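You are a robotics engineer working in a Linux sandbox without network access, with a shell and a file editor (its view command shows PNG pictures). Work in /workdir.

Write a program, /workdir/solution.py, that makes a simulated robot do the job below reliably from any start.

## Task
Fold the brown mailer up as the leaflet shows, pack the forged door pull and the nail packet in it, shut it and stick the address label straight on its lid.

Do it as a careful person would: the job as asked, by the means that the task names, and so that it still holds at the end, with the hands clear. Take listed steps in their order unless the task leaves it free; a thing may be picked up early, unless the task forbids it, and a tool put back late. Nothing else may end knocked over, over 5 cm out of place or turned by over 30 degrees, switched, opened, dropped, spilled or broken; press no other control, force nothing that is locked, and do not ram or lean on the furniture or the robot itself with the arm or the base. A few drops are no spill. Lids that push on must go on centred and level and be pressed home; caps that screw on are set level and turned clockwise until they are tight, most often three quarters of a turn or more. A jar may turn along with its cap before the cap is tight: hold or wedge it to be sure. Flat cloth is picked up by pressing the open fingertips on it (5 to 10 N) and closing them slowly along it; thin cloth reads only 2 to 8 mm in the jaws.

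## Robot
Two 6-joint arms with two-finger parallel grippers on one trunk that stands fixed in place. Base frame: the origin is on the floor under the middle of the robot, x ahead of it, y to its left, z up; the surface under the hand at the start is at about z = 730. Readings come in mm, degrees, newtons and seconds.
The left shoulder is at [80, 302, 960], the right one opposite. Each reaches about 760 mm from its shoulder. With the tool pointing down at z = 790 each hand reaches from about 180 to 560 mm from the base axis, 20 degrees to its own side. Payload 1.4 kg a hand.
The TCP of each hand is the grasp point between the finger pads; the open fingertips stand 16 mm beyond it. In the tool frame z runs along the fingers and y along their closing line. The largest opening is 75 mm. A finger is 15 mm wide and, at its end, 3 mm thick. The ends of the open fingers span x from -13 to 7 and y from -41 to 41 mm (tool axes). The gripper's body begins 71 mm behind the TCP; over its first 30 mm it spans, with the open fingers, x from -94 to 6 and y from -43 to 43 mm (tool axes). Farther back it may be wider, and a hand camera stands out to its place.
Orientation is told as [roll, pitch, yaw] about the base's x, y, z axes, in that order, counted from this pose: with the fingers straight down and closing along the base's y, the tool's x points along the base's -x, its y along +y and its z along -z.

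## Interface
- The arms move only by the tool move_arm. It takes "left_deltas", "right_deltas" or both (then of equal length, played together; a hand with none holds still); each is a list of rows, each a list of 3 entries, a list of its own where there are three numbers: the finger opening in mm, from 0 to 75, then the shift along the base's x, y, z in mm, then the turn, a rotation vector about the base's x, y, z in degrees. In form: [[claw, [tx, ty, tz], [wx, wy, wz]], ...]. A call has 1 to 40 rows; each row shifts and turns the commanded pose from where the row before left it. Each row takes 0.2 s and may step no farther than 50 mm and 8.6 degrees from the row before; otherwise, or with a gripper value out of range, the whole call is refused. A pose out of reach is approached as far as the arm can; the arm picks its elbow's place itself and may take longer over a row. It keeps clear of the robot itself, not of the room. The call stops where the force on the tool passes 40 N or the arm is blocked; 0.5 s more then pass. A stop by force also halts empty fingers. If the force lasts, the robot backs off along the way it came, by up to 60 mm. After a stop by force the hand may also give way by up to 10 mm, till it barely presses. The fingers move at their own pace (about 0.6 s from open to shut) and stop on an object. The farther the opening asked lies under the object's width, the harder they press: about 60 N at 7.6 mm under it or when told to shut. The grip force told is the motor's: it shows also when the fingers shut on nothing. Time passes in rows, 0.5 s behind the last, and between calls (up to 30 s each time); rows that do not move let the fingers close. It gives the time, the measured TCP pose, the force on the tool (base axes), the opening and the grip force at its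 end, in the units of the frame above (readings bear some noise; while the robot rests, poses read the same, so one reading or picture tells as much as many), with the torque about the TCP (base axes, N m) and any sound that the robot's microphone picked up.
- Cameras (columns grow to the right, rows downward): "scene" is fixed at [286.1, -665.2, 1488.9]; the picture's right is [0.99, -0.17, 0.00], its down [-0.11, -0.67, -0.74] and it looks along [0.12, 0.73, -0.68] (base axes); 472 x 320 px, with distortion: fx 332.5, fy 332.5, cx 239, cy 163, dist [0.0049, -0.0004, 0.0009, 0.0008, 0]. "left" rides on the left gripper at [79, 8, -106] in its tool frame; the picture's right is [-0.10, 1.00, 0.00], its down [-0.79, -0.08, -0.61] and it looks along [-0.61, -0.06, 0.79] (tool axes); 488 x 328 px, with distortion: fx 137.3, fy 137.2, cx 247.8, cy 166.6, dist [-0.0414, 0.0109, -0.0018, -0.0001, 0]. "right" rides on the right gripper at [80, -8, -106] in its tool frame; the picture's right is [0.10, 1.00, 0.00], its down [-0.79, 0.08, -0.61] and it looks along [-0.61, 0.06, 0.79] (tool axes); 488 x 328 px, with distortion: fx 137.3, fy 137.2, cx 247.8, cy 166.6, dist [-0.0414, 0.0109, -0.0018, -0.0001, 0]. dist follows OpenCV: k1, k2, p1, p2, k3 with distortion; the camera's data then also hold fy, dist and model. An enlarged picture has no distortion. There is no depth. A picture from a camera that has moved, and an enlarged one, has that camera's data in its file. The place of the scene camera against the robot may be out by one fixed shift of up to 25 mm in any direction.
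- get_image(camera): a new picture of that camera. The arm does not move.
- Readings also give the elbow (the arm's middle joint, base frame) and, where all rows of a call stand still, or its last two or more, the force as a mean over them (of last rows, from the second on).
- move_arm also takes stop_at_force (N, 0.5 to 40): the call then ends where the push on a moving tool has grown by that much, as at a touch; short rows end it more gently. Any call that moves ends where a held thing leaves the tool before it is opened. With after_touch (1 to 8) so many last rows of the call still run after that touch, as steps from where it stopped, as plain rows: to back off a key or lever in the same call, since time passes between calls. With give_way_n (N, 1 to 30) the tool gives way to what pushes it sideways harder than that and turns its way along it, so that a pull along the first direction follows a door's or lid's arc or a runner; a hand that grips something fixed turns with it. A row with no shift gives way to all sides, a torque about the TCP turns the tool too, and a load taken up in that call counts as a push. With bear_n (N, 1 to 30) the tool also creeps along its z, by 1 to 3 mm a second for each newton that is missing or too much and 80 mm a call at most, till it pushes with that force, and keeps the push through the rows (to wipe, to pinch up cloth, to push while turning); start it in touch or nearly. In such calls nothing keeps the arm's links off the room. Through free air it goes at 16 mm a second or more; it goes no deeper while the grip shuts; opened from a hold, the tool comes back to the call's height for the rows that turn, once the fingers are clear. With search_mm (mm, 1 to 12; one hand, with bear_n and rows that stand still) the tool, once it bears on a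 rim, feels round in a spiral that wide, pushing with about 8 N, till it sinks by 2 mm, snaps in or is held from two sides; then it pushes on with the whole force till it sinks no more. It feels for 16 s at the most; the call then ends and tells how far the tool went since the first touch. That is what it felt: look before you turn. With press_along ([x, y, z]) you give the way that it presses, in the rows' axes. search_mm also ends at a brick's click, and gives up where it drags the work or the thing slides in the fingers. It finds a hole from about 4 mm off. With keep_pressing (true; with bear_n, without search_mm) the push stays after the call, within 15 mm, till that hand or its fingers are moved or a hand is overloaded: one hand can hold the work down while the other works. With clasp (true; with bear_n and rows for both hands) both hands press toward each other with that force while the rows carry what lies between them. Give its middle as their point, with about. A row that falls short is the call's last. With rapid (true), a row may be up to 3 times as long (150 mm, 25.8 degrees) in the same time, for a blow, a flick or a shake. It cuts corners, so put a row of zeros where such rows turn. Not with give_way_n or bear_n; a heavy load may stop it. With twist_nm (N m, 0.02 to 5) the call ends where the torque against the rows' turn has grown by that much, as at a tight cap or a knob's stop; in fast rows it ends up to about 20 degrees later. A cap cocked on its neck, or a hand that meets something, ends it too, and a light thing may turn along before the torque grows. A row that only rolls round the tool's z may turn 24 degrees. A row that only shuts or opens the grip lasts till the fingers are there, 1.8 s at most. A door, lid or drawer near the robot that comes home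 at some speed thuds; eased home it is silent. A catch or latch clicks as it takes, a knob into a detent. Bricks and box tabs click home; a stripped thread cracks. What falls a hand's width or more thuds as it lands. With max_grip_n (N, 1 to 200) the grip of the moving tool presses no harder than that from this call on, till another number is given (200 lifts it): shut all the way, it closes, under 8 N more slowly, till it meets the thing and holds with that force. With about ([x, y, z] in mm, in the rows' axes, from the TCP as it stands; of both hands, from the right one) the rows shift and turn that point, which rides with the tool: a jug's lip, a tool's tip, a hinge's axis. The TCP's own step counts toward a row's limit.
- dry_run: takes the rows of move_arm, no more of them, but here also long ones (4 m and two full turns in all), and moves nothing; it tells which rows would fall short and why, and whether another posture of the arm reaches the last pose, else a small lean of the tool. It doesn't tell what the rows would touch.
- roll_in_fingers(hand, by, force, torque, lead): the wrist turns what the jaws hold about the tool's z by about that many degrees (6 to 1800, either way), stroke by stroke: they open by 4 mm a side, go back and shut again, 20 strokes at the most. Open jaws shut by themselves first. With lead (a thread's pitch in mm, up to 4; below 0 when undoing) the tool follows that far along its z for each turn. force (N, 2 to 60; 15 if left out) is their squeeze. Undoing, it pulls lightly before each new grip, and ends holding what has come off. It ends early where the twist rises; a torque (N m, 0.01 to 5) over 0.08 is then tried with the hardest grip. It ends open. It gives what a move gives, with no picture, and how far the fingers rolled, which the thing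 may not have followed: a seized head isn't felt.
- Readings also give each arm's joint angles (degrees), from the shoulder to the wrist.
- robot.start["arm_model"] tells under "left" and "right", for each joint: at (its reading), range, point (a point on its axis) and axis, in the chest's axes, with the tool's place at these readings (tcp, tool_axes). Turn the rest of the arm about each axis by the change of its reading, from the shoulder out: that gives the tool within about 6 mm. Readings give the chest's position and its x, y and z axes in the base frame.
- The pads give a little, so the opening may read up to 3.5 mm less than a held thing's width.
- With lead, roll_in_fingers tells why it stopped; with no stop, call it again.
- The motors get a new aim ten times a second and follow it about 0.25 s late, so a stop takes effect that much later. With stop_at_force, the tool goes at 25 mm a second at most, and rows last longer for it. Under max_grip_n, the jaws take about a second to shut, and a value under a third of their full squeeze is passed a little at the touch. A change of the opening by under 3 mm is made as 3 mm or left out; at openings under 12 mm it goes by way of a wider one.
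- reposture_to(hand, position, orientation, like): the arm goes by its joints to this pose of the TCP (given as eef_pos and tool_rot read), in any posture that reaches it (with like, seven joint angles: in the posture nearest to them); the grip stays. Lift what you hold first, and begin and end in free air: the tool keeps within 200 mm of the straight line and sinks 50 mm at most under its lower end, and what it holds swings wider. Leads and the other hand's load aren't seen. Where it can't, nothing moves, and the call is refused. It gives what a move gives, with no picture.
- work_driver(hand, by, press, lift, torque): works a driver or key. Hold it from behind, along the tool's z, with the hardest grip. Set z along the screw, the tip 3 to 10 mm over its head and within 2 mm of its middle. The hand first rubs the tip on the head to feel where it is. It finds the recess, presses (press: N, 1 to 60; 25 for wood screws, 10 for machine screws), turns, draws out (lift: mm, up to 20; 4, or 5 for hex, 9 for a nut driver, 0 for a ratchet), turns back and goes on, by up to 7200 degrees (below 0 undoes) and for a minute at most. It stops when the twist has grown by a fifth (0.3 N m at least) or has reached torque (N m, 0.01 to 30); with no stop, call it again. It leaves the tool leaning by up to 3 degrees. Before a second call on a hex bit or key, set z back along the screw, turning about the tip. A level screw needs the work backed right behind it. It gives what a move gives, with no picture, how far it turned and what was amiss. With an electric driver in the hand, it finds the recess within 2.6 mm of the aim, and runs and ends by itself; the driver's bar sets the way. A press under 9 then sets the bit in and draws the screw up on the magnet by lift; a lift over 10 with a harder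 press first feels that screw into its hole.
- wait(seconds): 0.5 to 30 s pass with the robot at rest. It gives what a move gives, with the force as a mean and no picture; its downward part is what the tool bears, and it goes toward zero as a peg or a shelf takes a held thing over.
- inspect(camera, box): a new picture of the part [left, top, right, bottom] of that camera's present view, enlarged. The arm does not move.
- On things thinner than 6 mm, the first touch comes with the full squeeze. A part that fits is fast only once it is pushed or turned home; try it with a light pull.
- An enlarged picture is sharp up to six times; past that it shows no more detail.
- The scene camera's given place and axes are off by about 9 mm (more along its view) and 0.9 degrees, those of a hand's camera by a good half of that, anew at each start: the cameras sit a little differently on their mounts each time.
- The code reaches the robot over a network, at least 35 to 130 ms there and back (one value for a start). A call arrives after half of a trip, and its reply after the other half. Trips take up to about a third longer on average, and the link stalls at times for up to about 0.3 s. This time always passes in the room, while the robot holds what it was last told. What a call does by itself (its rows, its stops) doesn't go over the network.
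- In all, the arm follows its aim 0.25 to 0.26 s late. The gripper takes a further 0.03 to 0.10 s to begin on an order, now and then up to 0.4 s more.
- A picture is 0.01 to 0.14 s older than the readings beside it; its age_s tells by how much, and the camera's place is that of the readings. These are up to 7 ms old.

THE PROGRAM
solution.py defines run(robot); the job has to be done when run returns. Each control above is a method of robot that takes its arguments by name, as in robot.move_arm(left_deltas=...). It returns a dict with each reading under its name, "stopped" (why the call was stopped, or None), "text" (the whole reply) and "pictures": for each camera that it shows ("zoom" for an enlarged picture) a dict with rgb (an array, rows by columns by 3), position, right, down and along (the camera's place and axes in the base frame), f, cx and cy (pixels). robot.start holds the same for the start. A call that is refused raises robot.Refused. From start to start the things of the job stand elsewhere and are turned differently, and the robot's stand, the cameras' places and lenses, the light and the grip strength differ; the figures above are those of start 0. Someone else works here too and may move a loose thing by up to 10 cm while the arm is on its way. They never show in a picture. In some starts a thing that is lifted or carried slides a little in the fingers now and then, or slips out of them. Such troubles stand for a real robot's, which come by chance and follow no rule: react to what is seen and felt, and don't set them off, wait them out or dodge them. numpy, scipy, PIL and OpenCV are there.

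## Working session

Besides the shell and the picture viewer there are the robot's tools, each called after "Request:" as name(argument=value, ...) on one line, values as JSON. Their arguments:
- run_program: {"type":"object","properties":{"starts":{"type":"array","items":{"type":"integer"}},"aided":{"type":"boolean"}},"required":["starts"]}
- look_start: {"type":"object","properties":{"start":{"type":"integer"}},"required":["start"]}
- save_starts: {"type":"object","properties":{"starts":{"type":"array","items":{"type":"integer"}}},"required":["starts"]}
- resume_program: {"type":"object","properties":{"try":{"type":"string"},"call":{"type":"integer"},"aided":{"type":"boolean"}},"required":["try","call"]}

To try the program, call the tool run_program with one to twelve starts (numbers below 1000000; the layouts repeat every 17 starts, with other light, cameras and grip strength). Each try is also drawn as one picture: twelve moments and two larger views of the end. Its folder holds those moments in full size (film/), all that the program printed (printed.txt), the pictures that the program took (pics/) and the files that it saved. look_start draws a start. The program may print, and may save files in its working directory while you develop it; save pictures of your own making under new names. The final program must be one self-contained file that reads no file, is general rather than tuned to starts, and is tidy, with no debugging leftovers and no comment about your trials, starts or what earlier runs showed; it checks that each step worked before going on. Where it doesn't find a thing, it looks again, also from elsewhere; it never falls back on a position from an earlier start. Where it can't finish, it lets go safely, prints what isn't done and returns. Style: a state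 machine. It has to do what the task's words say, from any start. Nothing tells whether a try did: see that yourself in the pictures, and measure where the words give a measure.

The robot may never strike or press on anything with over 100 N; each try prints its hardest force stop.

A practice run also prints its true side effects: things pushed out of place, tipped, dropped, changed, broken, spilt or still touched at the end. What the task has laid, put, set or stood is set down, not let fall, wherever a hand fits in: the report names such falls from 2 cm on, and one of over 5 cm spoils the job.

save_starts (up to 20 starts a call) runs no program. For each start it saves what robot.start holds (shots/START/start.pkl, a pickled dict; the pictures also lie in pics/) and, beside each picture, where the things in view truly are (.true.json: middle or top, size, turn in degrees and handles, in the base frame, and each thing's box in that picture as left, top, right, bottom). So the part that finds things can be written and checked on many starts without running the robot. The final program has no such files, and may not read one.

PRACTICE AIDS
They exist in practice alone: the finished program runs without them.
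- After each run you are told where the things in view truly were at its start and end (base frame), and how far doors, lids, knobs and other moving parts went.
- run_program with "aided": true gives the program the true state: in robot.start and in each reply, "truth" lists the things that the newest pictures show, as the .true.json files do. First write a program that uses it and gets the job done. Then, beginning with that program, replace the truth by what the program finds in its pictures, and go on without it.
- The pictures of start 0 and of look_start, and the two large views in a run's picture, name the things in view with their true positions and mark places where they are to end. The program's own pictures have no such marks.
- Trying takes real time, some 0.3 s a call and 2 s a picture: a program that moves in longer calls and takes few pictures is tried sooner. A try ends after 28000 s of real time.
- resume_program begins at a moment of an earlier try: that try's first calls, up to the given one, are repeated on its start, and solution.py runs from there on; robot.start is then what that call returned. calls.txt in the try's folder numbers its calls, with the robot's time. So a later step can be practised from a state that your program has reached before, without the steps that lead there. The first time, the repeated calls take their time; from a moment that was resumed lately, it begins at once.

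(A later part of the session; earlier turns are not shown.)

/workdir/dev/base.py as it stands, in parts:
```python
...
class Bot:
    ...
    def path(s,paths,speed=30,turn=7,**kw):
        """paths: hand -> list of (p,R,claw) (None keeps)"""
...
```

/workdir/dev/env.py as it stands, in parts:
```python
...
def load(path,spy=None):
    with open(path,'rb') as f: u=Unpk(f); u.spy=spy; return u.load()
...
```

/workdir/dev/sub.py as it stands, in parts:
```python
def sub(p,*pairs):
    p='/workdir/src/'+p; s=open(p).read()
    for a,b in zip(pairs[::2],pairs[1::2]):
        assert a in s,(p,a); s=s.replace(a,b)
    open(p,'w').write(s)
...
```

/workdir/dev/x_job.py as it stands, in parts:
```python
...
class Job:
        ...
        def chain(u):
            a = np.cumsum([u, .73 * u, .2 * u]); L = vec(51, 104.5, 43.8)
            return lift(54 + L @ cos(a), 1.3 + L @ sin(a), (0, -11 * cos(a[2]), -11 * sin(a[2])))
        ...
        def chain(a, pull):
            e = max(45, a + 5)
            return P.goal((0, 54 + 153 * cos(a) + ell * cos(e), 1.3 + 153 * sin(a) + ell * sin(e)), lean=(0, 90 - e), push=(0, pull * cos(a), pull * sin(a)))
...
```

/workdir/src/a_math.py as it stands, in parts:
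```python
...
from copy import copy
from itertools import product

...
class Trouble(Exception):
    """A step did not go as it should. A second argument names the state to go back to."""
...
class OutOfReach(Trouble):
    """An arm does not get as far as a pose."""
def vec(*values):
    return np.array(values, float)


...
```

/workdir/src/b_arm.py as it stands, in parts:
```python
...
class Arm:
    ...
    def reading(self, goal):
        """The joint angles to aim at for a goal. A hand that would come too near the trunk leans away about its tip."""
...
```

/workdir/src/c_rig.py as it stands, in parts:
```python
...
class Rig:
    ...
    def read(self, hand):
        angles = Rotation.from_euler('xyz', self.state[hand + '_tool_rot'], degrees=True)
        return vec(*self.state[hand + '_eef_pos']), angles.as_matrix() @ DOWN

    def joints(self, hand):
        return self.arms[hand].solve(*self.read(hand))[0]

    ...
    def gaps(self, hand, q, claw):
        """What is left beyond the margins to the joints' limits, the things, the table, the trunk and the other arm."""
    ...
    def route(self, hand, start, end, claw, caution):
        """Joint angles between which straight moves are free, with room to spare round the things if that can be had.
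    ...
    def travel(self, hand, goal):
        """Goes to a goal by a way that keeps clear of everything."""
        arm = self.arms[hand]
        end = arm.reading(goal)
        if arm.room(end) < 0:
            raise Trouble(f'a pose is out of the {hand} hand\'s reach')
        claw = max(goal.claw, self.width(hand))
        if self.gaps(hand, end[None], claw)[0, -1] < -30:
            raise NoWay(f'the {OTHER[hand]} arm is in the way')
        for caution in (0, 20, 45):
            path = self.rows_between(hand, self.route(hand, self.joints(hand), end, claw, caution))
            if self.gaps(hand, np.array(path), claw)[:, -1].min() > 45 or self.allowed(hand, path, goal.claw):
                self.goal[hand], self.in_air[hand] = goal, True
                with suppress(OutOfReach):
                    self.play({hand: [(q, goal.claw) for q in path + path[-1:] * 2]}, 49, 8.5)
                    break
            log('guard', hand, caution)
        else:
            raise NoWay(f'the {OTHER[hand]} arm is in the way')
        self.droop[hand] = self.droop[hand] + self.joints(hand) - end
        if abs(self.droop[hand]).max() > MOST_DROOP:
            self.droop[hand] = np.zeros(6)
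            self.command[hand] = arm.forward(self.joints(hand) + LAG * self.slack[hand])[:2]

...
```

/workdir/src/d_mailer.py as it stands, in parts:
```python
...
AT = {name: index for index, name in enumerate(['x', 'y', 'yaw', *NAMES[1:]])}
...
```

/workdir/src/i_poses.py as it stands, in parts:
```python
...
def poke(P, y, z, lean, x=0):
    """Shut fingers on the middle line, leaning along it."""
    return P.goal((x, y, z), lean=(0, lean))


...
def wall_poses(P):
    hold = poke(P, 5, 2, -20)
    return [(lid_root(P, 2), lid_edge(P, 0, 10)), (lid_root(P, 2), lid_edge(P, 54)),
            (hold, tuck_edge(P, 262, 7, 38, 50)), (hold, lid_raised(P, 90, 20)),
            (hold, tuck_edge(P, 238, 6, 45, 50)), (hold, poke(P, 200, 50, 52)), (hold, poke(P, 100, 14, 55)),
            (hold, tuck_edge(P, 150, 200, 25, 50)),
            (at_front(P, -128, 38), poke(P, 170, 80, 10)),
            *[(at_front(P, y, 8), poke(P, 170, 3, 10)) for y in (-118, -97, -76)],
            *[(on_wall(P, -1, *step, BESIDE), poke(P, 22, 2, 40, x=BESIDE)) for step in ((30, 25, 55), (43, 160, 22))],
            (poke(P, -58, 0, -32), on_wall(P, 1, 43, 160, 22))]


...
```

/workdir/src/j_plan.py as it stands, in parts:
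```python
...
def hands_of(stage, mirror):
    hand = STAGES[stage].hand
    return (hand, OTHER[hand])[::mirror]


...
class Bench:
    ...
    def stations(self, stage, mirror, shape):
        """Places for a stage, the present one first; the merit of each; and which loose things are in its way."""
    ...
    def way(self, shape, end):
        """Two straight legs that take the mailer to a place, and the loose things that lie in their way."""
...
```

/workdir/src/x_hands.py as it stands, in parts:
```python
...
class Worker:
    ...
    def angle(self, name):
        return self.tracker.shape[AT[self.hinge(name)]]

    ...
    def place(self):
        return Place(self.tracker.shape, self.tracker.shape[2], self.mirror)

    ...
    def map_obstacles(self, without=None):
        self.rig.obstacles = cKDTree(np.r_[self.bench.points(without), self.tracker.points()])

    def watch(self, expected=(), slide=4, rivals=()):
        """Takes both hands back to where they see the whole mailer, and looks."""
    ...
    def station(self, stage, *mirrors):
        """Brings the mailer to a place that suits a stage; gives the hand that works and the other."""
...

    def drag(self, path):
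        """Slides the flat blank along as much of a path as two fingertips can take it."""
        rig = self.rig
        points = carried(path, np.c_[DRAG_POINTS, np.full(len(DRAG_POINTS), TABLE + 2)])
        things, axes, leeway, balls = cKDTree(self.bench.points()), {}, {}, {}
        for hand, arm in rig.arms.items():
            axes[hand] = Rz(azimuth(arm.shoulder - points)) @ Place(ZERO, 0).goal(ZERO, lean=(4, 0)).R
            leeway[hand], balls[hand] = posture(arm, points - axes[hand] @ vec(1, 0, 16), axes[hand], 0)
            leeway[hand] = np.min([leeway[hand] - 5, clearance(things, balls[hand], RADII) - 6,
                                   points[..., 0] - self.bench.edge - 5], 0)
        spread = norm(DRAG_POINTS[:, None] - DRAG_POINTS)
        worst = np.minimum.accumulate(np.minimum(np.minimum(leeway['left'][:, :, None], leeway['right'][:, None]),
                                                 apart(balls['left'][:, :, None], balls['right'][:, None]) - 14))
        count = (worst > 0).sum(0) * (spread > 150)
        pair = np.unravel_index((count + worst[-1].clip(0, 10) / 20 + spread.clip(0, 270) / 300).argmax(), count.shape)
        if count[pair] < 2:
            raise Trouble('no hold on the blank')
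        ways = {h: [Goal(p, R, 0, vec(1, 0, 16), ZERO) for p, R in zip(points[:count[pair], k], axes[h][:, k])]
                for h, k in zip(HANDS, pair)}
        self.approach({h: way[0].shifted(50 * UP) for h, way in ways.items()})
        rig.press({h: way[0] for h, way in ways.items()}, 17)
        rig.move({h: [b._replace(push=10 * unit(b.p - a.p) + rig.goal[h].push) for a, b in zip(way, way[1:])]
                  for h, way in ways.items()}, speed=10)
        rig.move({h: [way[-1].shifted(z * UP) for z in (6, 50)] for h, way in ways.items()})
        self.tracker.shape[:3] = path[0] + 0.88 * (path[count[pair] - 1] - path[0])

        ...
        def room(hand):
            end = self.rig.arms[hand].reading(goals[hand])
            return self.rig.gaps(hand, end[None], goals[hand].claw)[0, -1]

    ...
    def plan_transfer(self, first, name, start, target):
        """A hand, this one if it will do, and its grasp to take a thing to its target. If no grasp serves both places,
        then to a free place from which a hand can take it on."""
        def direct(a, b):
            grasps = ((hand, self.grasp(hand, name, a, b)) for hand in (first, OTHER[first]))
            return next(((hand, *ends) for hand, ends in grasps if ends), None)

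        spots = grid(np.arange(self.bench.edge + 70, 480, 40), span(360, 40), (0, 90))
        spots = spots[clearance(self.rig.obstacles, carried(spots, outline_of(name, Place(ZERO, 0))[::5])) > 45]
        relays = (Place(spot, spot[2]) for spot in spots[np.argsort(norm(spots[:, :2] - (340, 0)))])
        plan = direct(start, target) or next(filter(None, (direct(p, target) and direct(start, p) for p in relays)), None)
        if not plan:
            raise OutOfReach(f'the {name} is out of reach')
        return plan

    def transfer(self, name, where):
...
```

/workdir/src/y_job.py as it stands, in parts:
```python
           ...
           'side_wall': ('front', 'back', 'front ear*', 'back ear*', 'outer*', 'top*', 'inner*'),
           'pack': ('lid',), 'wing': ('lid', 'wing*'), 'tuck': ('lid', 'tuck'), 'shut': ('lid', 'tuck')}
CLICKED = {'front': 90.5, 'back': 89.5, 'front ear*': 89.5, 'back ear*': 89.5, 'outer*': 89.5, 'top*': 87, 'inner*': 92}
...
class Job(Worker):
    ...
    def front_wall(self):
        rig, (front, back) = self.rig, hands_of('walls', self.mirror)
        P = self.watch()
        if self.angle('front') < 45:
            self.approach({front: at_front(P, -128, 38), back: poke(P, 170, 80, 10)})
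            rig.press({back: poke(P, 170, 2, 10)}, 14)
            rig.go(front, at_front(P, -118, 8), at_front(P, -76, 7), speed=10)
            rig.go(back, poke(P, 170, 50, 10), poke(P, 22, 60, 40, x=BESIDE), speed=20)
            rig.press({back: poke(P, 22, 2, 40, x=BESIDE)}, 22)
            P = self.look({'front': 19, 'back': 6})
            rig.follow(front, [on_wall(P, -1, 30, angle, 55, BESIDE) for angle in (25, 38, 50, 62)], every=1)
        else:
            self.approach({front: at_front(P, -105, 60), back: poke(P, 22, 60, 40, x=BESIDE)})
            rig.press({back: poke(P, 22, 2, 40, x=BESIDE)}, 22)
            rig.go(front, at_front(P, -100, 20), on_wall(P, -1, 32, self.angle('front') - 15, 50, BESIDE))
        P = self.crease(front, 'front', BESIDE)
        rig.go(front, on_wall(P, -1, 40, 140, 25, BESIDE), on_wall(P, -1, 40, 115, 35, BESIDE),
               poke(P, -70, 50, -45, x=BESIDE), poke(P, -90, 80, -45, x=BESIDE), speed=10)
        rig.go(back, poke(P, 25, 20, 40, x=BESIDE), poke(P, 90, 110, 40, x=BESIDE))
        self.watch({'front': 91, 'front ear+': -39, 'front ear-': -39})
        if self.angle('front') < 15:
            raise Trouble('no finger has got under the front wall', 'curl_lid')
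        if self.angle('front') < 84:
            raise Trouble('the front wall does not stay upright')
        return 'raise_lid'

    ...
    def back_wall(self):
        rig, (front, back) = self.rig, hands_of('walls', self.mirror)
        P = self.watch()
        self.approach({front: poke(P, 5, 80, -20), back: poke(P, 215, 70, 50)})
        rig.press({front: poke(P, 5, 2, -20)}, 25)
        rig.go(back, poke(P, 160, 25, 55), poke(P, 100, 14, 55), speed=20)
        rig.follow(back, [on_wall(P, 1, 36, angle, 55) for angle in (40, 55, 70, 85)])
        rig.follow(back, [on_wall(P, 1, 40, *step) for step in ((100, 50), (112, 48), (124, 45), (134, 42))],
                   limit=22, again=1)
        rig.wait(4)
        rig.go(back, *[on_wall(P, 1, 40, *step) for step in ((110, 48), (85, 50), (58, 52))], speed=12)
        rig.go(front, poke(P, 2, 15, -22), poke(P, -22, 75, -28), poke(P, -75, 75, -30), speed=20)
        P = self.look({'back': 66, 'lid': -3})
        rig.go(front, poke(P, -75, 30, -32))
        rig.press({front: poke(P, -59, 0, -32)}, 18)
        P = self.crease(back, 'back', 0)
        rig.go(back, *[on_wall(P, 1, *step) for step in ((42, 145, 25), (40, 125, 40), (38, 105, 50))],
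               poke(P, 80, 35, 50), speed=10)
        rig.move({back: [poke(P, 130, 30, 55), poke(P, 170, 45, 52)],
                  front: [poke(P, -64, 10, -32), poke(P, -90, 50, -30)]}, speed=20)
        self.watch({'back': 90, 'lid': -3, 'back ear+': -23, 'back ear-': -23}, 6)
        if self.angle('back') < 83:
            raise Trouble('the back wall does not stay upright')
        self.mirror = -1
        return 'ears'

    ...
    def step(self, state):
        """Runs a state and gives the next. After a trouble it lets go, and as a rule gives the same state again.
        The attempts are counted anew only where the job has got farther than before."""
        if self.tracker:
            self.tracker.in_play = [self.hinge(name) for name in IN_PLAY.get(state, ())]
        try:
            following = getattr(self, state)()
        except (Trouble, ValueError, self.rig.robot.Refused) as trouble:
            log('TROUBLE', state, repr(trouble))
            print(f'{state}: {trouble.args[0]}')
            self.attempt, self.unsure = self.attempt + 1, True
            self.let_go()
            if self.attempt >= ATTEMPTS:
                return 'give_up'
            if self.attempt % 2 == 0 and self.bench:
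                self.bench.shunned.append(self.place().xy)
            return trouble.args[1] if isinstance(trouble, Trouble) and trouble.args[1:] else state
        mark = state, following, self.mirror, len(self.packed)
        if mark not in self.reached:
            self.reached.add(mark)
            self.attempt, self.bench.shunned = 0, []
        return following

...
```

View /workdir/v/m.png

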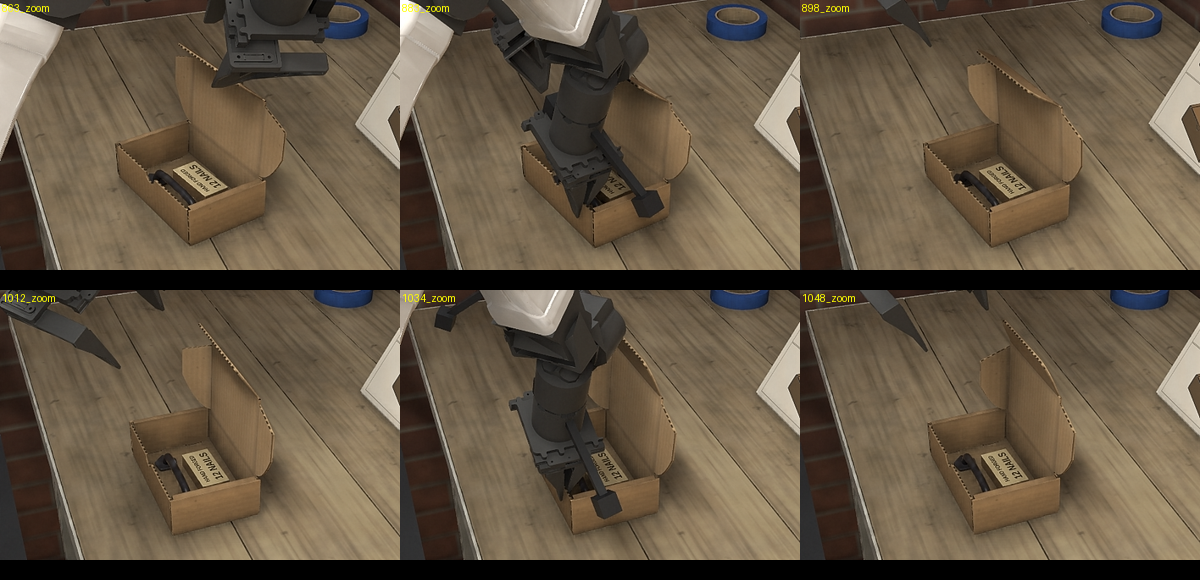

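```bash
cd /workdir && export OMP_NUM_THREADS=1 && python3 - <<'E'
exec(open('/workdir/dev/sub.py').read())
sub('c_rig.py',"raise Trouble(f'a pose is out of the {hand} hand\\'s reach')","raise OutOfReach(f'a pose is out of the {hand} hand\\'s reach')")
sub('i_poses.py',"(hold, poke(P, 200, 50, 52))","(hold, poke(P, 195, 55, 52))")
sub('y_job.py',"back: poke(P, 215, 70, 50)})","back: poke(P, 195, 55, 52)})",
"""'pack': ('lid',), 'wing': ('lid', 'wing*'), 'tuck': ('lid', 'tuck'), 'shut': ('lid', 'tuck')}""",
"""'pack': ('lid', 'tuck'), 'wing': ('lid', 'tuck', 'wing*'), 'tuck': ('lid', 'tuck'), 'shut': ('lid', 'tuck')}""",
"""            if self.attempt % 2 == 0 and self.bench:
""","""            if self.bench and (self.attempt % 2 == 0 or isinstance(trouble, OutOfReach)):
""")
s=open('src/y_job.py').read()
assert s.count("""hands_of('walls', self.mirror)
        P = self.watch()""")==3
s=s.replace("""hands_of('walls', self.mirror)
        P = self.watch()""","""hands_of('walls', self.mirror)
        P = self.stay_at('walls')""")
open('src/y_job.py','w').write(s)
sub('x_hands.py','''    def drag(self, path):''','''    def stay_at(self, stage):
        """Sees the mailer where it lies. Only if the work has failed there is it brought to another place."""
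        if self.bench.shunned:
            self.station(stage, self.mirror)
            return self.place()
        return self.watch()

    def drag(self, path):''',
'''        plan = direct(start, target) or next(filter(None, (direct(p, target) and direct(start, p) for p in relays)), None)
        if not plan:
            raise OutOfReach(f'the {name} is out of reach')
        return plan
''','''        for plan in chain([direct(start, target)], (direct(p, target) and direct(start, p) for p in relays)):
            if plan:
                return plan
        raise Trouble(f'the {name} is out of reach')
''')
E
grep -n "import" src/a_math.py; sed -i 's/^from itertools import product/from itertools import chain, product/' src/a_math.py
cat > /tmp/t.py <<'E'
import sys; sys.argv=sys.argv[:1]
exec(open('/workdir/dev/env.py').read())
import re
def log(*a): pass
for run in sorted(os.path.basename(d) for d in glob.glob('/workdir/runs/099*')):
    n=int(re.findall(r'== back_wall @(\d+)',open(f'/workdir/runs/{run}/trace.txt').read())[0])
    job=load(f'/workdir/runs/{run}/ck_{n}.pkl')['job']; rig=job.rig; front,back=hands_of('walls',job.mirror); P=job.place(); o=[]
    for b in (25,job.angle('back')):
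        job.tracker.shape[AT['back']]=b; job.map_obstacles()
        for g in (poke(P,215,70,50),poke(P,195,55,52)):
            end=rig.arms[back].reading(g)
            try: c=len(rig.route(back,rig.joints(back),end,75,0))
            except Trouble: c='NOWAY'
            o.append((round(rig.arms[back].room(end)),round(rig.gaps(back,end[None],0)[0,2]),c))
    if run.endswith('50'):
        job.tracker.shape[:3]=367,118,-15; job.bench.shunned=[vec(367,118)]
        places,merit,bl=job.bench.stations('walls',-1,job.tracker.shape); e=places[merit.argmax()]; o.append((merit[0].round(),merit.max().round(),e,job.bench.way(job.tracker.shape,e)[1]))
    print(run,o)
E
python3 /tmp/t.py
```

```text
1:from collections import Counter, namedtuple
2:from contextlib import suppress
3:from copy import copy
4:from itertools import product
6:import cv2
7:import numpy as np
8:from scipy import ndimage
9:from scipy.spatial import cKDTree
10:from scipy.spatial.transform import Rotation
099_start39 [(31, 6, 4), (36, 2, 3), (31, 50, 3), (36, 41, 4)]
099_start40 [(39, 15, 3), (38, 10, 4), (39, 34, 3), (38, 32, 3)]
099_start42 [(8, -10, 4), (12, -14, 3), (8, 43, 3), (12, 35, 3)]
099_start43 [(33, 11, 4), (38, 6, 3), (33, 50, 3), (38, 50, 4)]
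099_start45 [(40, 6, 4), (37, 1, 4), (40, 50, 4), (37, 41, 4)]
099_start47 [(36, 4, 4), (34, -2, 4), (36, 50, 3), (34, 46, 4)]
099_start48 [(15, -1, 4), (19, -6, 4), (15, 47, 4), (19, 39, 4)]
099_start49 [(41, 4, 4), (38, -1, 4), (41, 50, 4), (38, 43, 4)]
099_start50 [(11, 10, 4), (15, 6, 4), (11, 48, 4), (15, 31, 4), (np.float64(-16.0), np.float64(9.0), array([320., 127., 357.]), [])]
099_start51 [(25, 6, 4), (30, 1, 3), (25, 50, 3), (30, 43, 4)]
099_start53 [(14, 4, 4), (18, 0, 4), (14, 46, 4), (18, 39, 4)]
099_start55 [(24, 2, 4), (29, -2, 3), (24, 46, 3), (29, 33, 4)]
```

```bash
cd /workdir && export OMP_NUM_THREADS=1; ./final | tail -4; awk 'length>120' solution.py | wc -l; TRUTH=0 ./b; df -h /workdir | tail -1
```

```text
unused globals ['EAR', 'run']
unused methods []
long lines []
2450 solution.py
0
undefined T0 in save
undefined T0 in run
/dev/vda        252G   29G   53G  35% /
```

Request:
run_program(starts=[117,118,126,127,128,129,130,131,133,135,139,141], aided=true)

```text
start 117: the program ran to its end; ended at 1733 s after 835 calls; force stops 0; side effects: none; picture: runs/106_start117/film.png
truly, at the start (base frame, mm): brown mailer middle [375.0, 75.0, 731.0], turned -153.0 degrees; forged door pull middle [609.0, 189.0, 744.0], turned -71.0 degrees; brown mailer inside top [377.0, 71.0, 733.0], turned -153.0 degrees; nail packet middle [448.0, 273.0, 739.0], turned -142.0 degrees; address label middle [373.0, -343.0, 805.0], turned -118.0 degrees; brown mailer front wall middle [339.0, 145.0, 731.0], turned to 0.0 degrees (shut 90.0, open 0.0); brown mailer left front ear middle [436.0, 194.0, 731.0], turned to -0.0 degrees (shut 90.0, open 0.0); brown mailer right front ear middle [243.0, 95.0, 731.0], turned to -0.0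 degrees (shut 90.0, open 0.0); brown mailer right back ear middle [314.0, -44.0, 731.0], turned to 0.0 degrees (shut 90.0, open 0.0); brown mailer right wall top middle [248.0, 10.0, 731.0], turned to -0.0 degrees (shut 90.0, open 0.0); brown mailer right inner wall middle [223.0, -3.0, 731.0], turned to -0.0 degrees (shut 90.0, open 0.0); brown mailer right outer wall middle [274.0, 23.0, 731.0], turned to -0.0 degrees (shut 90.0, open 0.0); brown mailer left outer wall middle [477.0, 127.0, 731.0], turned to -0.0 degrees (shut 90.0, open 0.0); brown mailer right lid wing middle [363.0, -110.0, 731.0], turned to 0.0 degrees (shut 90.0, open 0.0); brown mailer left wall top middle [502.0, 140.0, 731.0], turned to 0.0 degrees (shut 90.0, open 0.0); brown mailer left inner wall middle [527.0, 153.0, 731.0], turned to 0.0 degrees (shut 90.0, open 0.0)
truly, at the end (base frame, mm): brown mailer middle [380.0, 53.0, 731.0], turned -92.0 degrees; forged door pull middle [357.0, 51.0, 747.0], turned -91.0 degrees; brown mailer inside top [384.0, 53.0, 733.0], turned -92.0 degrees; address label middle [382.0, 53.0, 782.0], turned -91.0 degrees; brown mailer lid middle [381.0, 53.0, 780.0], turned to 91.5 degrees (shut 90.0, open 0.0); brown mailer front wall middle [326.0, 55.0, 757.0], turned to 89.4 degrees (shut 90.0, open 0.0); brown mailer tuck flap middle [329.0, 55.0, 756.0], turned to 88.0 degrees (shut 90.0, open 0.0); brown mailer left wall top middle [383.0, 138.0, 783.0], turned to 81.4 degrees (shut 90.0, open 0.0); brown mailer right wall top middle [377.0, -32.0, 782.0], turned to 91.8 degrees (shut 90.0, open 0.0); brown mailer left lid wing middle [383.0, 129.0, 762.0], turned to 94.2 degrees (shut 90.0, open 0.0); brown mailer right lid wing middle [378.0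, -22.0, 762.0], turned to 95.0 degrees (shut 90.0, open 0.0); brown mailer left front ear middle [352.0, 139.0, 756.0], turned to 89.5 degrees (shut 90.0, open 0.0); brown mailer left inner wall middle [383.0, 135.0, 758.0], turned to 97.7 degrees (shut 90.0, open 0.0); brown mailer right inner wall middle [377.0, -28.0, 757.0], turned to 87.4 degrees (shut 90.0, open 0.0); brown mailer back wall middle [434.0, 51.0, 757.0], turned to 91.0 degrees (shut 90.0, open 0.0); brown mailer left outer wall middle [383.0, 142.0, 757.0], turned to 89.5 degrees (shut 90.0, open 0.0)
truly, parts that move: brown mailer front wall turns from 90 (shut) to 0 (open) degrees: 0 at the start, 0 to 159.5 on the way, 89.4 at the end; brown mailer left front ear turns from 90 (shut) to 0 (open) degrees: -0 at the start, -74.4 to 151.4 on the way, 89.5 at the end; brown mailer right front ear turns from 90 (shut) to 0 (open) degrees: -0 at the start, -74.4 to 151.5 on the way, 89.5 at the end; brown mailer right back ear turns from 90 (shut) to 0 (open) degrees: 0 at the start, -68.4 to 137.9 on the way, 89.5 at the end; brown mailer right wall top turns from 90 (shut) to 0 (open) degrees: -0 at the start, -0 to 99.4 on the way, 91.8 at the end; brown mailer right inner wall turns from 90 (shut) to 0 (open) degrees: -0 at the start, -0 to 105.8 on the way, 87.4 at the end; brown mailer right outer wall turns from 90 (shut) to 0 (open) degrees: -0 at the start, -0.1 to 90.5 on the way, 89.4 at the end; brown mailer left outer wall turns from 90 (shut) to 0 (open) degrees: -0 at the start, -0.3 to 90.6 on the way, 89.5 at the end
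done @835 cpu 469 wall 3052

start 118: the program ran to its end; ended at 2109 s after 991 calls; force stops 0; side effects: none; picture: runs/106_start118/film.png
truly, at the start (base frame, mm): brown mailer middle [261.0, 25.0, 731.0], turned -63.0 degrees; forged door pull middle [476.0, 294.0, 744.0], turned -105.0 degrees; brown mailer inside top [265.0, 27.0, 733.0], turned -63.0 degrees; nail packet middle [251.0, 351.0, 739.0], turned -64.0 degrees; address label middle [367.0, -215.0, 805.0], turned -92.0 degrees; brown mailer right outer wall middle [312.0, -77.0, 731.0], turned to -0.0 degrees (shut 90.0, open 0.0); brown mailer front wall middle [190.0, -10.0, 731.0], turned to 0.0 degrees (shut 90.0, open 0.0); brown mailer back wall middle [332.0, 61.0, 731.0], turned to -0.0 degrees (shut 90.0, open 0.0); brown mailer right front ear middle [240.0, -107.0, 731.0], turned to -0.0 degrees (shut 90.0, open 0.0); brown mailer right wall top middle [325.0, -102.0, 731.0], turned to 0.0 degrees (shut 90.0, open 0.0); brown mailer right back ear middle [380.0, -37.0, 731.0], turned to 0.0 degrees (shut 90.0, open 0.0); brown mailer right inner wall middle [338.0, -128.0, 731.0], turned to 0.0 degrees (shut 90.0, open 0.0); brown mailer left outer wall middle [210.0, 127.0, 731.0], turned to -0.0 degrees (shut 90.0, open 0.0); brown mailer left front ear middle [143.0, 87.0, 731.0], turned to -0.0 degrees (shut 90.0, open 0.0); brown mailer left back ear middle [283.0, 157.0, 731.0], turned to 0.0 degrees (shut 90.0, open 0.0); brown mailer lid middle [402.0, 96.0, 731.0], turned to -0.0 degrees (shut 90.0, open 0.0)
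truly, at the end (base frame, mm): brown mailer middle [370.0, 53.0, 731.0], turned -90.0 degrees; forged door pull middle [343.0, 51.0, 747.0], turned 92.0 degrees; address label middle [365.0, 53.0, 782.0], turned -88.0 degrees; brown mailer lid middle [370.0, 53.0, 780.0], turned to 91.5 degrees (shut 90.0, open 0.0); brown mailer front wall middle [316.0, 53.0, 757.0], turned to 89.4 degrees (shut 90.0, open 0.0); brown mailer tuck flap middle [319.0, 53.0, 756.0], turned to 88.0 degrees (shut 90.0, open 0.0); brown mailer left wall top middle [370.0, 138.0, 783.0], turned to 80.5 degrees (shut 90.0, open 0.0); brown mailer left lid wing middle [370.0, 128.0, 762.0], turned to 97.1 degrees (shut 90.0, open 0.0); brown mailer left inner wall middle [370.0, 135.0, 759.0], turned to 98.6 degrees (shut 90.0, open 0.0); brown mailer left front ear middle [339.0, 138.0, 756.0], turned to 89.5 degrees (shut 90.0, open 0.0); brown mailer back wall middle [423.0, 53.0, 757.0], turned to 91.1 degrees (shut 90.0, open 0.0); brown mailer left outer wall middle [370.0, 142.0, 757.0], turned to 89.5 degrees (shut 90.0, open 0.0); label feeder middle [427.0, -216.0, 767.0], turned -92.0 degrees; mailer leaflet middle [691.0, 19.0, 863.0], turned -84.0 degrees
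truly, parts that move: brown mailer right outer wall turns from 90 (shut) to 0 (open) degrees: -0 at the start, -0 to 90.6 on the way, 89.5 at the end; brown mailer front wall turns from 90 (shut) to 0 (open) degrees: 0 at the start, -0.1 to 159.3 on the way, 89.4 at the end; brown mailer back wall turns from 90 (shut) to 0 (open) degrees: -0 at the start, -1.2 to 157 on the way, 91.1 at the end; brown mailer right front ear turns from 90 (shut) to 0 (open) degrees: -0 at the start, -73.7 to 143.3 on the way, 89.5 at the end; brown mailer right wall top turns from 90 (shut) to 0 (open) degrees: 0 at the start, -0.1 to 99.5 on the way, 80.6 at the end; brown mailer right back ear turns from 90 (shut) to 0 (open) degrees: 0 at the start, -61.4 to 140.4 on the way, 89.5 at the end; brown mailer right inner wall turns from 90 (shut) to 0 (open) degrees: 0 at the start, 0 to 108.6 on the way, 98.5 at the end; brown mailer left outer wall turns from 90 (shut) to 0 (open) degrees: -0 at the start, -0 to 90.6 on the way, 89.5 at the end
front_wall: the front wall does not stay upright
wing: a wing does not stay in
wing: left hand out of reach, approached as far as the arm can
wing: a wing does not stay in
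done @991 cpu 556 wall 3542

start 126: the program ran to its end; ended at 1722 s after 784 calls; force stops 0; side effects: none; picture: runs/106_start126/film.png
truly, at the start (base frame, mm): brown mailer middle [405.0, 13.0, 731.0], turned 25.0 degrees; forged door pull middle [584.0, 340.0, 744.0], turned -150.0 degrees; brown mailer inside top [403.0, 17.0, 733.0], turned 25.0 degrees; nail packet middle [480.0, 441.0, 739.0], turned 16.0 degrees; address label middle [334.0, -326.0, 805.0], turned -96.0 degrees; label feeder middle [394.0, -332.0, 767.0], turned -96.0 degrees; brown mailer tuck flap middle [307.0, 223.0, 731.0], turned to -0.0 degrees (shut 90.0, open 0.0); brown mailer left front ear middle [339.0, -104.0, 731.0], turned to -0.0 degrees (shut 90.0, open 0.0); brown mailer right lid wing middle [424.0, 197.0, 731.0], turned to 0.0 degrees (shut 90.0, open 0.0); brown mailer lid middle [338.0, 156.0, 731.0], turned to -0.0 degrees (shut 90.0, open 0.0)
truly, at the end (base frame, mm): brown mailer middle [383.0, 45.0, 731.0], turned -93.0 degrees; forged door pull middle [359.0, 46.0, 747.0], turned 88.0 degrees; brown mailer inside top [387.0, 45.0, 733.0], turned -93.0 degrees; nail packet middle [399.0, 40.0, 742.0], turned -94.0 degrees; address label middle [384.0, 44.0, 782.0], turned -92.0 degrees; brown mailer lid middle [384.0, 45.0, 780.0], turned to 91.5 degrees (shut 90.0, open 0.0); brown mailer front wall middle [329.0, 48.0, 757.0], turned to 89.4 degrees (shut 90.0, open 0.0); brown mailer tuck flap middle [332.0, 48.0, 756.0], turned to 88.0 degrees (shut 90.0, open 0.0); brown mailer right wall top middle [379.0, -40.0, 783.0], turned to 80.6 degrees (shut 90.0, open 0.0); brown mailer left wall top middle [387.0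, 130.0, 783.0], turned to 85.3 degrees (shut 90.0, open 0.0); brown mailer right lid wing middle [379.0, -30.0, 762.0], turned to 93.8 degrees (shut 90.0, open 0.0); brown mailer left lid wing middle [387.0, 120.0, 762.0], turned to 96.8 degrees (shut 90.0, open 0.0); brown mailer right inner wall middle [379.0, -36.0, 759.0], turned to 98.5 degrees (shut 90.0, open 0.0); brown mailer right front ear middle [348.0, -38.0, 756.0], turned to 89.5 degrees (shut 90.0, open 0.0); brown mailer left inner wall middle [387.0, 127.0, 758.0], turned to 93.9 degrees (shut 90.0, open 0.0); brown mailer back wall middle [436.0, 43.0, 757.0], turned to 91.0 degrees (shut 90.0, open 0.0)
truly, parts that move: brown mailer tuck flap turns from 90 (shut) to 0 (open) degrees: -0 at the start, -10.8 to 111.8 on the way, 88 at the end; brown mailer left front ear turns from 90 (shut) to 0 (open) degrees: -0 at the start, -72.8 to 152.8 on the way, 89.5 at the end; brown mailer right lid wing turns from 90 (shut) to 0 (open) degrees: 0 at the start, -0.1 to 162.9 on the way, 93.8 at the end; brown mailer lid turns from 90 (shut) to 0 (open) degrees: -0 at the start, -27 to 91.5 on the way, 91.5 at the end; brown mailer front wall turns from 90 (shut) to 0 (open) degrees: 0 at the start, 0 to 159.1 on the way, 89.4 at the end; brown mailer left wall top turns from 90 (shut) to 0 (open) degrees: 0 at the start, 0 to 98.8 on the way, 85.3 at the end; brown mailer left inner wall turns from 90 (shut) to 0 (open) degrees: 0 at the start, 0 to 106.8 on the way, 93.9 at the end; brown mailer left outer wall turns from 90 (shut) to 0 (open) degrees: -0 at the start, -0 to 90.5 on the way, 89.5 at the end
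done @784 cpu 482 wall 3019

start 127: the program ran to its end; ended at 1749 s after 867 calls; force stops 0; side effects: none; picture: runs/106_start127/film.png
truly, at the start (base frame, mm): brown mailer middle [382.0, 119.0, 731.0], turned -60.0 degrees; forged door pull middle [339.0, 446.0, 744.0], turned -83.0 degrees; brown mailer inside top [385.0, 121.0, 733.0], turned -60.0 degrees; nail packet middle [511.0, 391.0, 739.0], turned 145.0 degrees; address label middle [451.0, -118.0, 805.0], turned -123.0 degrees; brown mailer right front ear middle [368.0, -14.0, 731.0], turned to -0.0 degrees (shut 90.0, open 0.0); brown mailer front wall middle [313.0, 80.0, 731.0], turned to 0.0 degrees (shut 90.0, open 0.0); brown mailer left back ear middle [396.0, 252.0, 731.0], turned to 0.0 degrees (shut 90.0, open 0.0); brown mailer left inner wall middle [297.0, 268.0, 731.0], turned to 0.0 degrees (shut 90.0, open 0.0); brown mailer left lid wing middle [472.0, 281.0, 731.0], turned to 0.0 degrees (shut 90.0, open 0.0); brown mailer left wall top middle [311.0, 243.0, 731.0], turned to 0.0 degrees (shut 90.0, open 0.0); brown mailer right outer wall middle [439.0, 20.0, 731.0], turned to -0.0 degrees (shut 90.0, open 0.0); brown mailer right wall top middle [453.0, -5.0, 731.0], turned to 0.0 degrees (shut 90.0, open 0.0); brown mailer left outer wall middle [325.0, 218.0, 731.0], turned to -0.0 degrees (shut 90.0, open 0.0); brown mailer left front ear middle [260.0, 174.0, 731.0], turned to -0.0 degrees (shut 90.0, open 0.0); brown mailer right inner wall middle [467.0, -29.0, 731.0], turned to 0.0 degrees (shut 90.0, open 0.0)
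truly, at the end (base frame, mm): brown mailer middle [380.0, 50.0, 731.0], turned -95.0 degrees; brown mailer inside top [384.0, 49.0, 733.0], turned -95.0 degrees; address label middle [379.0, 50.0, 782.0], turned -95.0 degrees; brown mailer lid middle [380.0, 50.0, 780.0], turned to 91.5 degrees (shut 90.0, open 0.0); brown mailer front wall middle [326.0, 55.0, 757.0], turned to 89.4 degrees (shut 90.0, open 0.0); brown mailer tuck flap middle [329.0, 54.0, 756.0], turned to 88.0 degrees (shut 90.0, open 0.0); brown mailer right wall top middle [372.0, -35.0, 783.0], turned to 81.2 degrees (shut 90.0, open 0.0); brown mailer left wall top middle [388.0, 135.0, 783.0], turned to 80.6 degrees (shut 90.0, open 0.0); brown mailer right lid wing middle [373.0, -25.0, 762.0], turned to 96.3 degrees (shut 90.0, open 0.0); brown mailer left lid wing middle [387.0, 125.0, 762.0], turned to 96.2 degrees (shut 90.0, open 0.0); brown mailer right inner wall middle [372.0, -31.0, 759.0], turned to 97.9 degrees (shut 90.0, open 0.0); brown mailer left inner wall middle [387.0, 131.0, 759.0], turned to 98.5 degrees (shut 90.0, open 0.0); brown mailer left front ear middle [357.0, 137.0, 756.0], turned to 89.5 degrees (shut 90.0, open 0.0); brown mailer back wall middle [433.0, 45.0, 757.0], turned to 91.0 degrees (shut 90.0, open 0.0); brown mailer right outer wall middle [372.0, -38.0, 757.0], turned to 89.5 degrees (shut 90.0, open 0.0); brown mailer left outer wall middle [388.0, 138.0, 757.0], turned to 89.5 degrees (shut 90.0, open 0.0)
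truly, parts that move: brown mailer right front ear turns from 90 (shut) to 0 (open) degrees: -0 at the start, -66.4 to 143.3 on the way, 89.5 at the end; brown mailer front wall turns from 90 (shut) to 0 (open) degrees: 0 at the start, -0.1 to 157.1 on the way, 89.4 at the end; brown mailer left back ear turns from 90 (shut) to 0 (open) degrees: 0 at the start, -54.2 to 139.6 on the way, 89.5 at the end; brown mailer left inner wall turns from 90 (shut) to 0 (open) degrees: 0 at the start, 0 to 108.4 on the way, 98.5 at the end; brown mailer left lid wing turns from 90 (shut) to 0 (open) degrees: 0 at the start, -0.2 to 165.6 on the way, 96.2 at the end; brown mailer left wall top turns from 90 (shut) to 0 (open) degrees: 0 at the start, 0 to 99.1 on the way, 80.6 at the end; brown mailer right outer wall turns from 90 (shut) to 0 (open) degrees: -0 at the start, -0 to 90.5 on the way, 89.5 at the end; brown mailer right wall top turns from 90 (shut) to 0 (open) degrees: 0 at the start, 0 to 99.4 on the way, 81.2 at the end
front_wall: the front wall does not stay upright
done @867 cpu 390 wall 3085

start 128: the program ran to its end; ended at 1520 s after 805 calls; force stops 0; side effects: none; picture: runs/106_start128/film.png
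truly, at the start (base frame, mm): brown mailer middle [415.0, 78.0, 731.0], turned -111.0 degrees; forged door pull middle [519.0, 365.0, 744.0], turned 118.0 degrees; brown mailer inside top [419.0, 77.0, 733.0], turned -111.0 degrees; nail packet middle [407.0, 354.0, 739.0], turned 157.0 degrees; address label middle [586.0, -218.0, 805.0], turned -87.0 degrees; brown mailer right inner wall middle [353.0, -82.0, 731.0], turned to 0.0 degrees (shut 90.0, open 0.0); brown mailer right wall top middle [363.0, -55.0, 731.0], turned to 0.0 degrees (shut 90.0, open 0.0); brown mailer right outer wall middle [374.0, -28.0, 731.0], turned to -0.0 degrees (shut 90.0, open 0.0); brown mailer right front ear middle [303.0, 5.0, 731.0], turned to -0.0 degrees (shut 90.0, open 0.0); brown mailer right back ear middle [449.0, -51.0, 731.0], turned to 0.0 degrees (shut 90.0, open 0.0); brown mailer front wall middle [341.0, 107.0, 731.0], turned to 0.0 degrees (shut 90.0, open 0.0); brown mailer right lid wing middle [529.0, -68.0, 731.0], turned to 0.0 degrees (shut 90.0, open 0.0); brown mailer back wall middle [489.0, 49.0, 731.0], turned to -0.0 degrees (shut 90.0, open 0.0); brown mailer left front ear middle [381.0, 207.0, 731.0], turned to -0.0 degrees (shut 90.0, open 0.0); brown mailer lid middle [562.0, 21.0, 731.0], turned to -0.0 degrees (shut 90.0, open 0.0); brown mailer left wall top middle [466.0, 211.0, 731.0], turned to 0.0 degrees (shut 90.0, open 0.0)
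truly, at the end (base frame, mm): brown mailer middle [381.0, 52.0, 731.0], turned -89.0 degrees; forged door pull middle [357.0, 52.0, 747.0], turned 90.0 degrees; address label middle [377.0, 51.0, 782.0], turned -87.0 degrees; brown mailer lid middle [382.0, 52.0, 780.0], turned to 91.4 degrees (shut 90.0, open 0.0); brown mailer front wall middle [327.0, 51.0, 757.0], turned to 89.3 degrees (shut 90.0, open 0.0); brown mailer tuck flap middle [330.0, 51.0, 756.0], turned to 88.0 degrees (shut 90.0, open 0.0); brown mailer left wall top middle [380.0, 137.0, 783.0], turned to 80.6 degrees (shut 90.0, open 0.0); brown mailer right wall top middle [382.0, -34.0, 783.0], turned to 86.3 degrees (shut 90.0, open 0.0); brown mailer left lid wing middle [380.0, 127.0, 762.0], turned to 96.4 degrees (shut 90.0, open 0.0); brown mailer right lid wing middle [383.0, -24.0, 762.0], turned to 94.3 degrees (shut 90.0, open 0.0); brown mailer left inner wall middle [380.0, 133.0, 759.0], turned to 98.5 degrees (shut 90.0, open 0.0); brown mailer left front ear middle [349.0, 136.0, 756.0], turned to 89.5 degrees (shut 90.0, open 0.0); brown mailer right inner wall middle [382.0, -30.0, 758.0], turned to 92.9 degrees (shut 90.0, open 0.0); brown mailer back wall middle [435.0, 52.0, 757.0], turned to 91.1 degrees (shut 90.0, open 0.0); brown mailer left outer wall middle [380.0, 140.0, 757.0], turned to 89.5 degrees (shut 90.0, open 0.0); brown mailer right outer wall middle [383.0, -37.0, 757.0], turned to 89.4 degrees (shut 90.0, open 0.0)
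truly, parts that move: brown mailer right inner wall turns from 90 (shut) to 0 (open) degrees: 0 at the start, 0 to 111.1 on the way, 92.9 at the end; brown mailer right wall top turns from 90 (shut) to 0 (open) degrees: 0 at the start, 0 to 99.4 on the way, 86.3 at the end; brown mailer right outer wall turns from 90 (shut) to 0 (open) degrees: -0 at the start, -0.3 to 90.6 on the way, 89.4 at the end; brown mailer right front ear turns from 90 (shut) to 0 (open) degrees: -0 at the start, -72.3 to 146.4 on the way, 89.5 at the end; brown mailer right back ear turns from 90 (shut) to 0 (open) degrees: 0 at the start, -55.6 to 137.1 on the way, 89.5 at the end; brown mailer front wall turns from 90 (shut) to 0 (open) degrees: 0 at the start, 0 to 158.8 on the way, 89.3 at the end; brown mailer right lid wing turns from 90 (shut) to 0 (open) degrees: 0 at the start, -0.2 to 164.7 on the way, 94.3 at the end; brown mailer back wall turns from 90 (shut) to 0 (open) degrees: -0 at the start, -0.3 to 155.4 on the way, 91.1 at the end
pack: the packet has been moved
done @805 cpu 287 wall 2613

start 129: the program ran to its end; ended at 1511 s after 769 calls; force stops 0; side effects: none; picture: runs/106_start129/film.png
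truly, at the start (base frame, mm): brown mailer middle [349.0, -67.0, 731.0], turned -31.0 degrees; forged door pull middle [459.0, 312.0, 744.0], turned 134.0 degrees; brown mailer inside top [351.0, -63.0, 733.0], turned -31.0 degrees; nail packet middle [305.0, 314.0, 739.0], turned -96.0 degrees; address label middle [534.0, -330.0, 805.0], turned -53.0 degrees; brown mailer front wall middle [308.0, -135.0, 731.0], turned to 0.0 degrees (shut 90.0, open 0.0); brown mailer left lid wing middle [347.0, 119.0, 731.0], turned to 0.0 degrees (shut 90.0, open 0.0); brown mailer left front ear middle [216.0, -79.0, 731.0], turned to -0.0 degrees (shut 90.0, open 0.0); brown mailer left outer wall middle [250.0, -9.0, 731.0], turned to -0.0 degrees (shut 90.0, open 0.0); brown mailer back wall middle [389.0, 2.0, 731.0], turned to -0.0 degrees (shut 90.0, open 0.0); brown mailer tuck flap middle [467.0, 133.0, 731.0], turned to -0.0 degrees (shut 90.0, open 0.0); brown mailer right front ear middle [402.0, -189.0, 731.0], turned to -0.0 degrees (shut 90.0, open 0.0); brown mailer right outer wall middle [447.0, -125.0, 731.0], turned to -0.0 degrees (shut 90.0, open 0.0); brown mailer lid middle [429.0, 69.0, 731.0], turned to -0.0 degrees (shut 90.0, open 0.0); brown mailer left back ear middle [295.0, 56.0, 731.0], turned to 0.0 degrees (shut 90.0, open 0.0); brown mailer left wall top middle [226.0, 6.0, 731.0], turned to 0.0 degrees (shut 90.0, open 0.0)
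truly, at the end (base frame, mm): brown mailer middle [375.0, 42.0, 731.0], turned -90.0 degrees; forged door pull middle [352.0, 38.0, 747.0], turned 90.0 degrees; brown mailer inside top [379.0, 42.0, 733.0], turned -90.0 degrees; address label middle [372.0, 41.0, 782.0], turned -92.0 degrees; brown mailer lid middle [376.0, 42.0, 780.0], turned to 91.4 degrees (shut 90.0, open 0.0); brown mailer front wall middle [321.0, 41.0, 757.0], turned to 89.4 degrees (shut 90.0, open 0.0); brown mailer tuck flap middle [324.0, 41.0, 756.0], turned to 88.0 degrees (shut 90.0, open 0.0); brown mailer right wall top middle [376.0, -44.0, 783.0], turned to 84.2 degrees (shut 90.0, open 0.0); brown mailer left wall top middle [375.0, 127.0, 783.0], turned to 80.8 degrees (shut 90.0, open 0.0); brown mailer right lid wing middle [376.0, -33.0, 762.0], turned to 96.0 degrees (shut 90.0, open 0.0); brown mailer left lid wing middle [375.0, 117.0, 762.0], turned to 95.5 degrees (shut 90.0, open 0.0); brown mailer right inner wall middle [376.0, -40.0, 758.0], turned to 94.9 degrees (shut 90.0, open 0.0); brown mailer back wall middle [429.0, 42.0, 757.0], turned to 91.1 degrees (shut 90.0, open 0.0); brown mailer left inner wall middle [375.0, 123.0, 759.0], turned to 98.3 degrees (shut 90.0, open 0.0); brown mailer right outer wall middle [376.0, -47.0, 757.0], turned to 89.5 degrees (shut 90.0, open 0.0); brown mailer left outer wall middle [375.0, 130.0, 757.0], turned to 89.5 degrees (shut 90.0, open 0.0)
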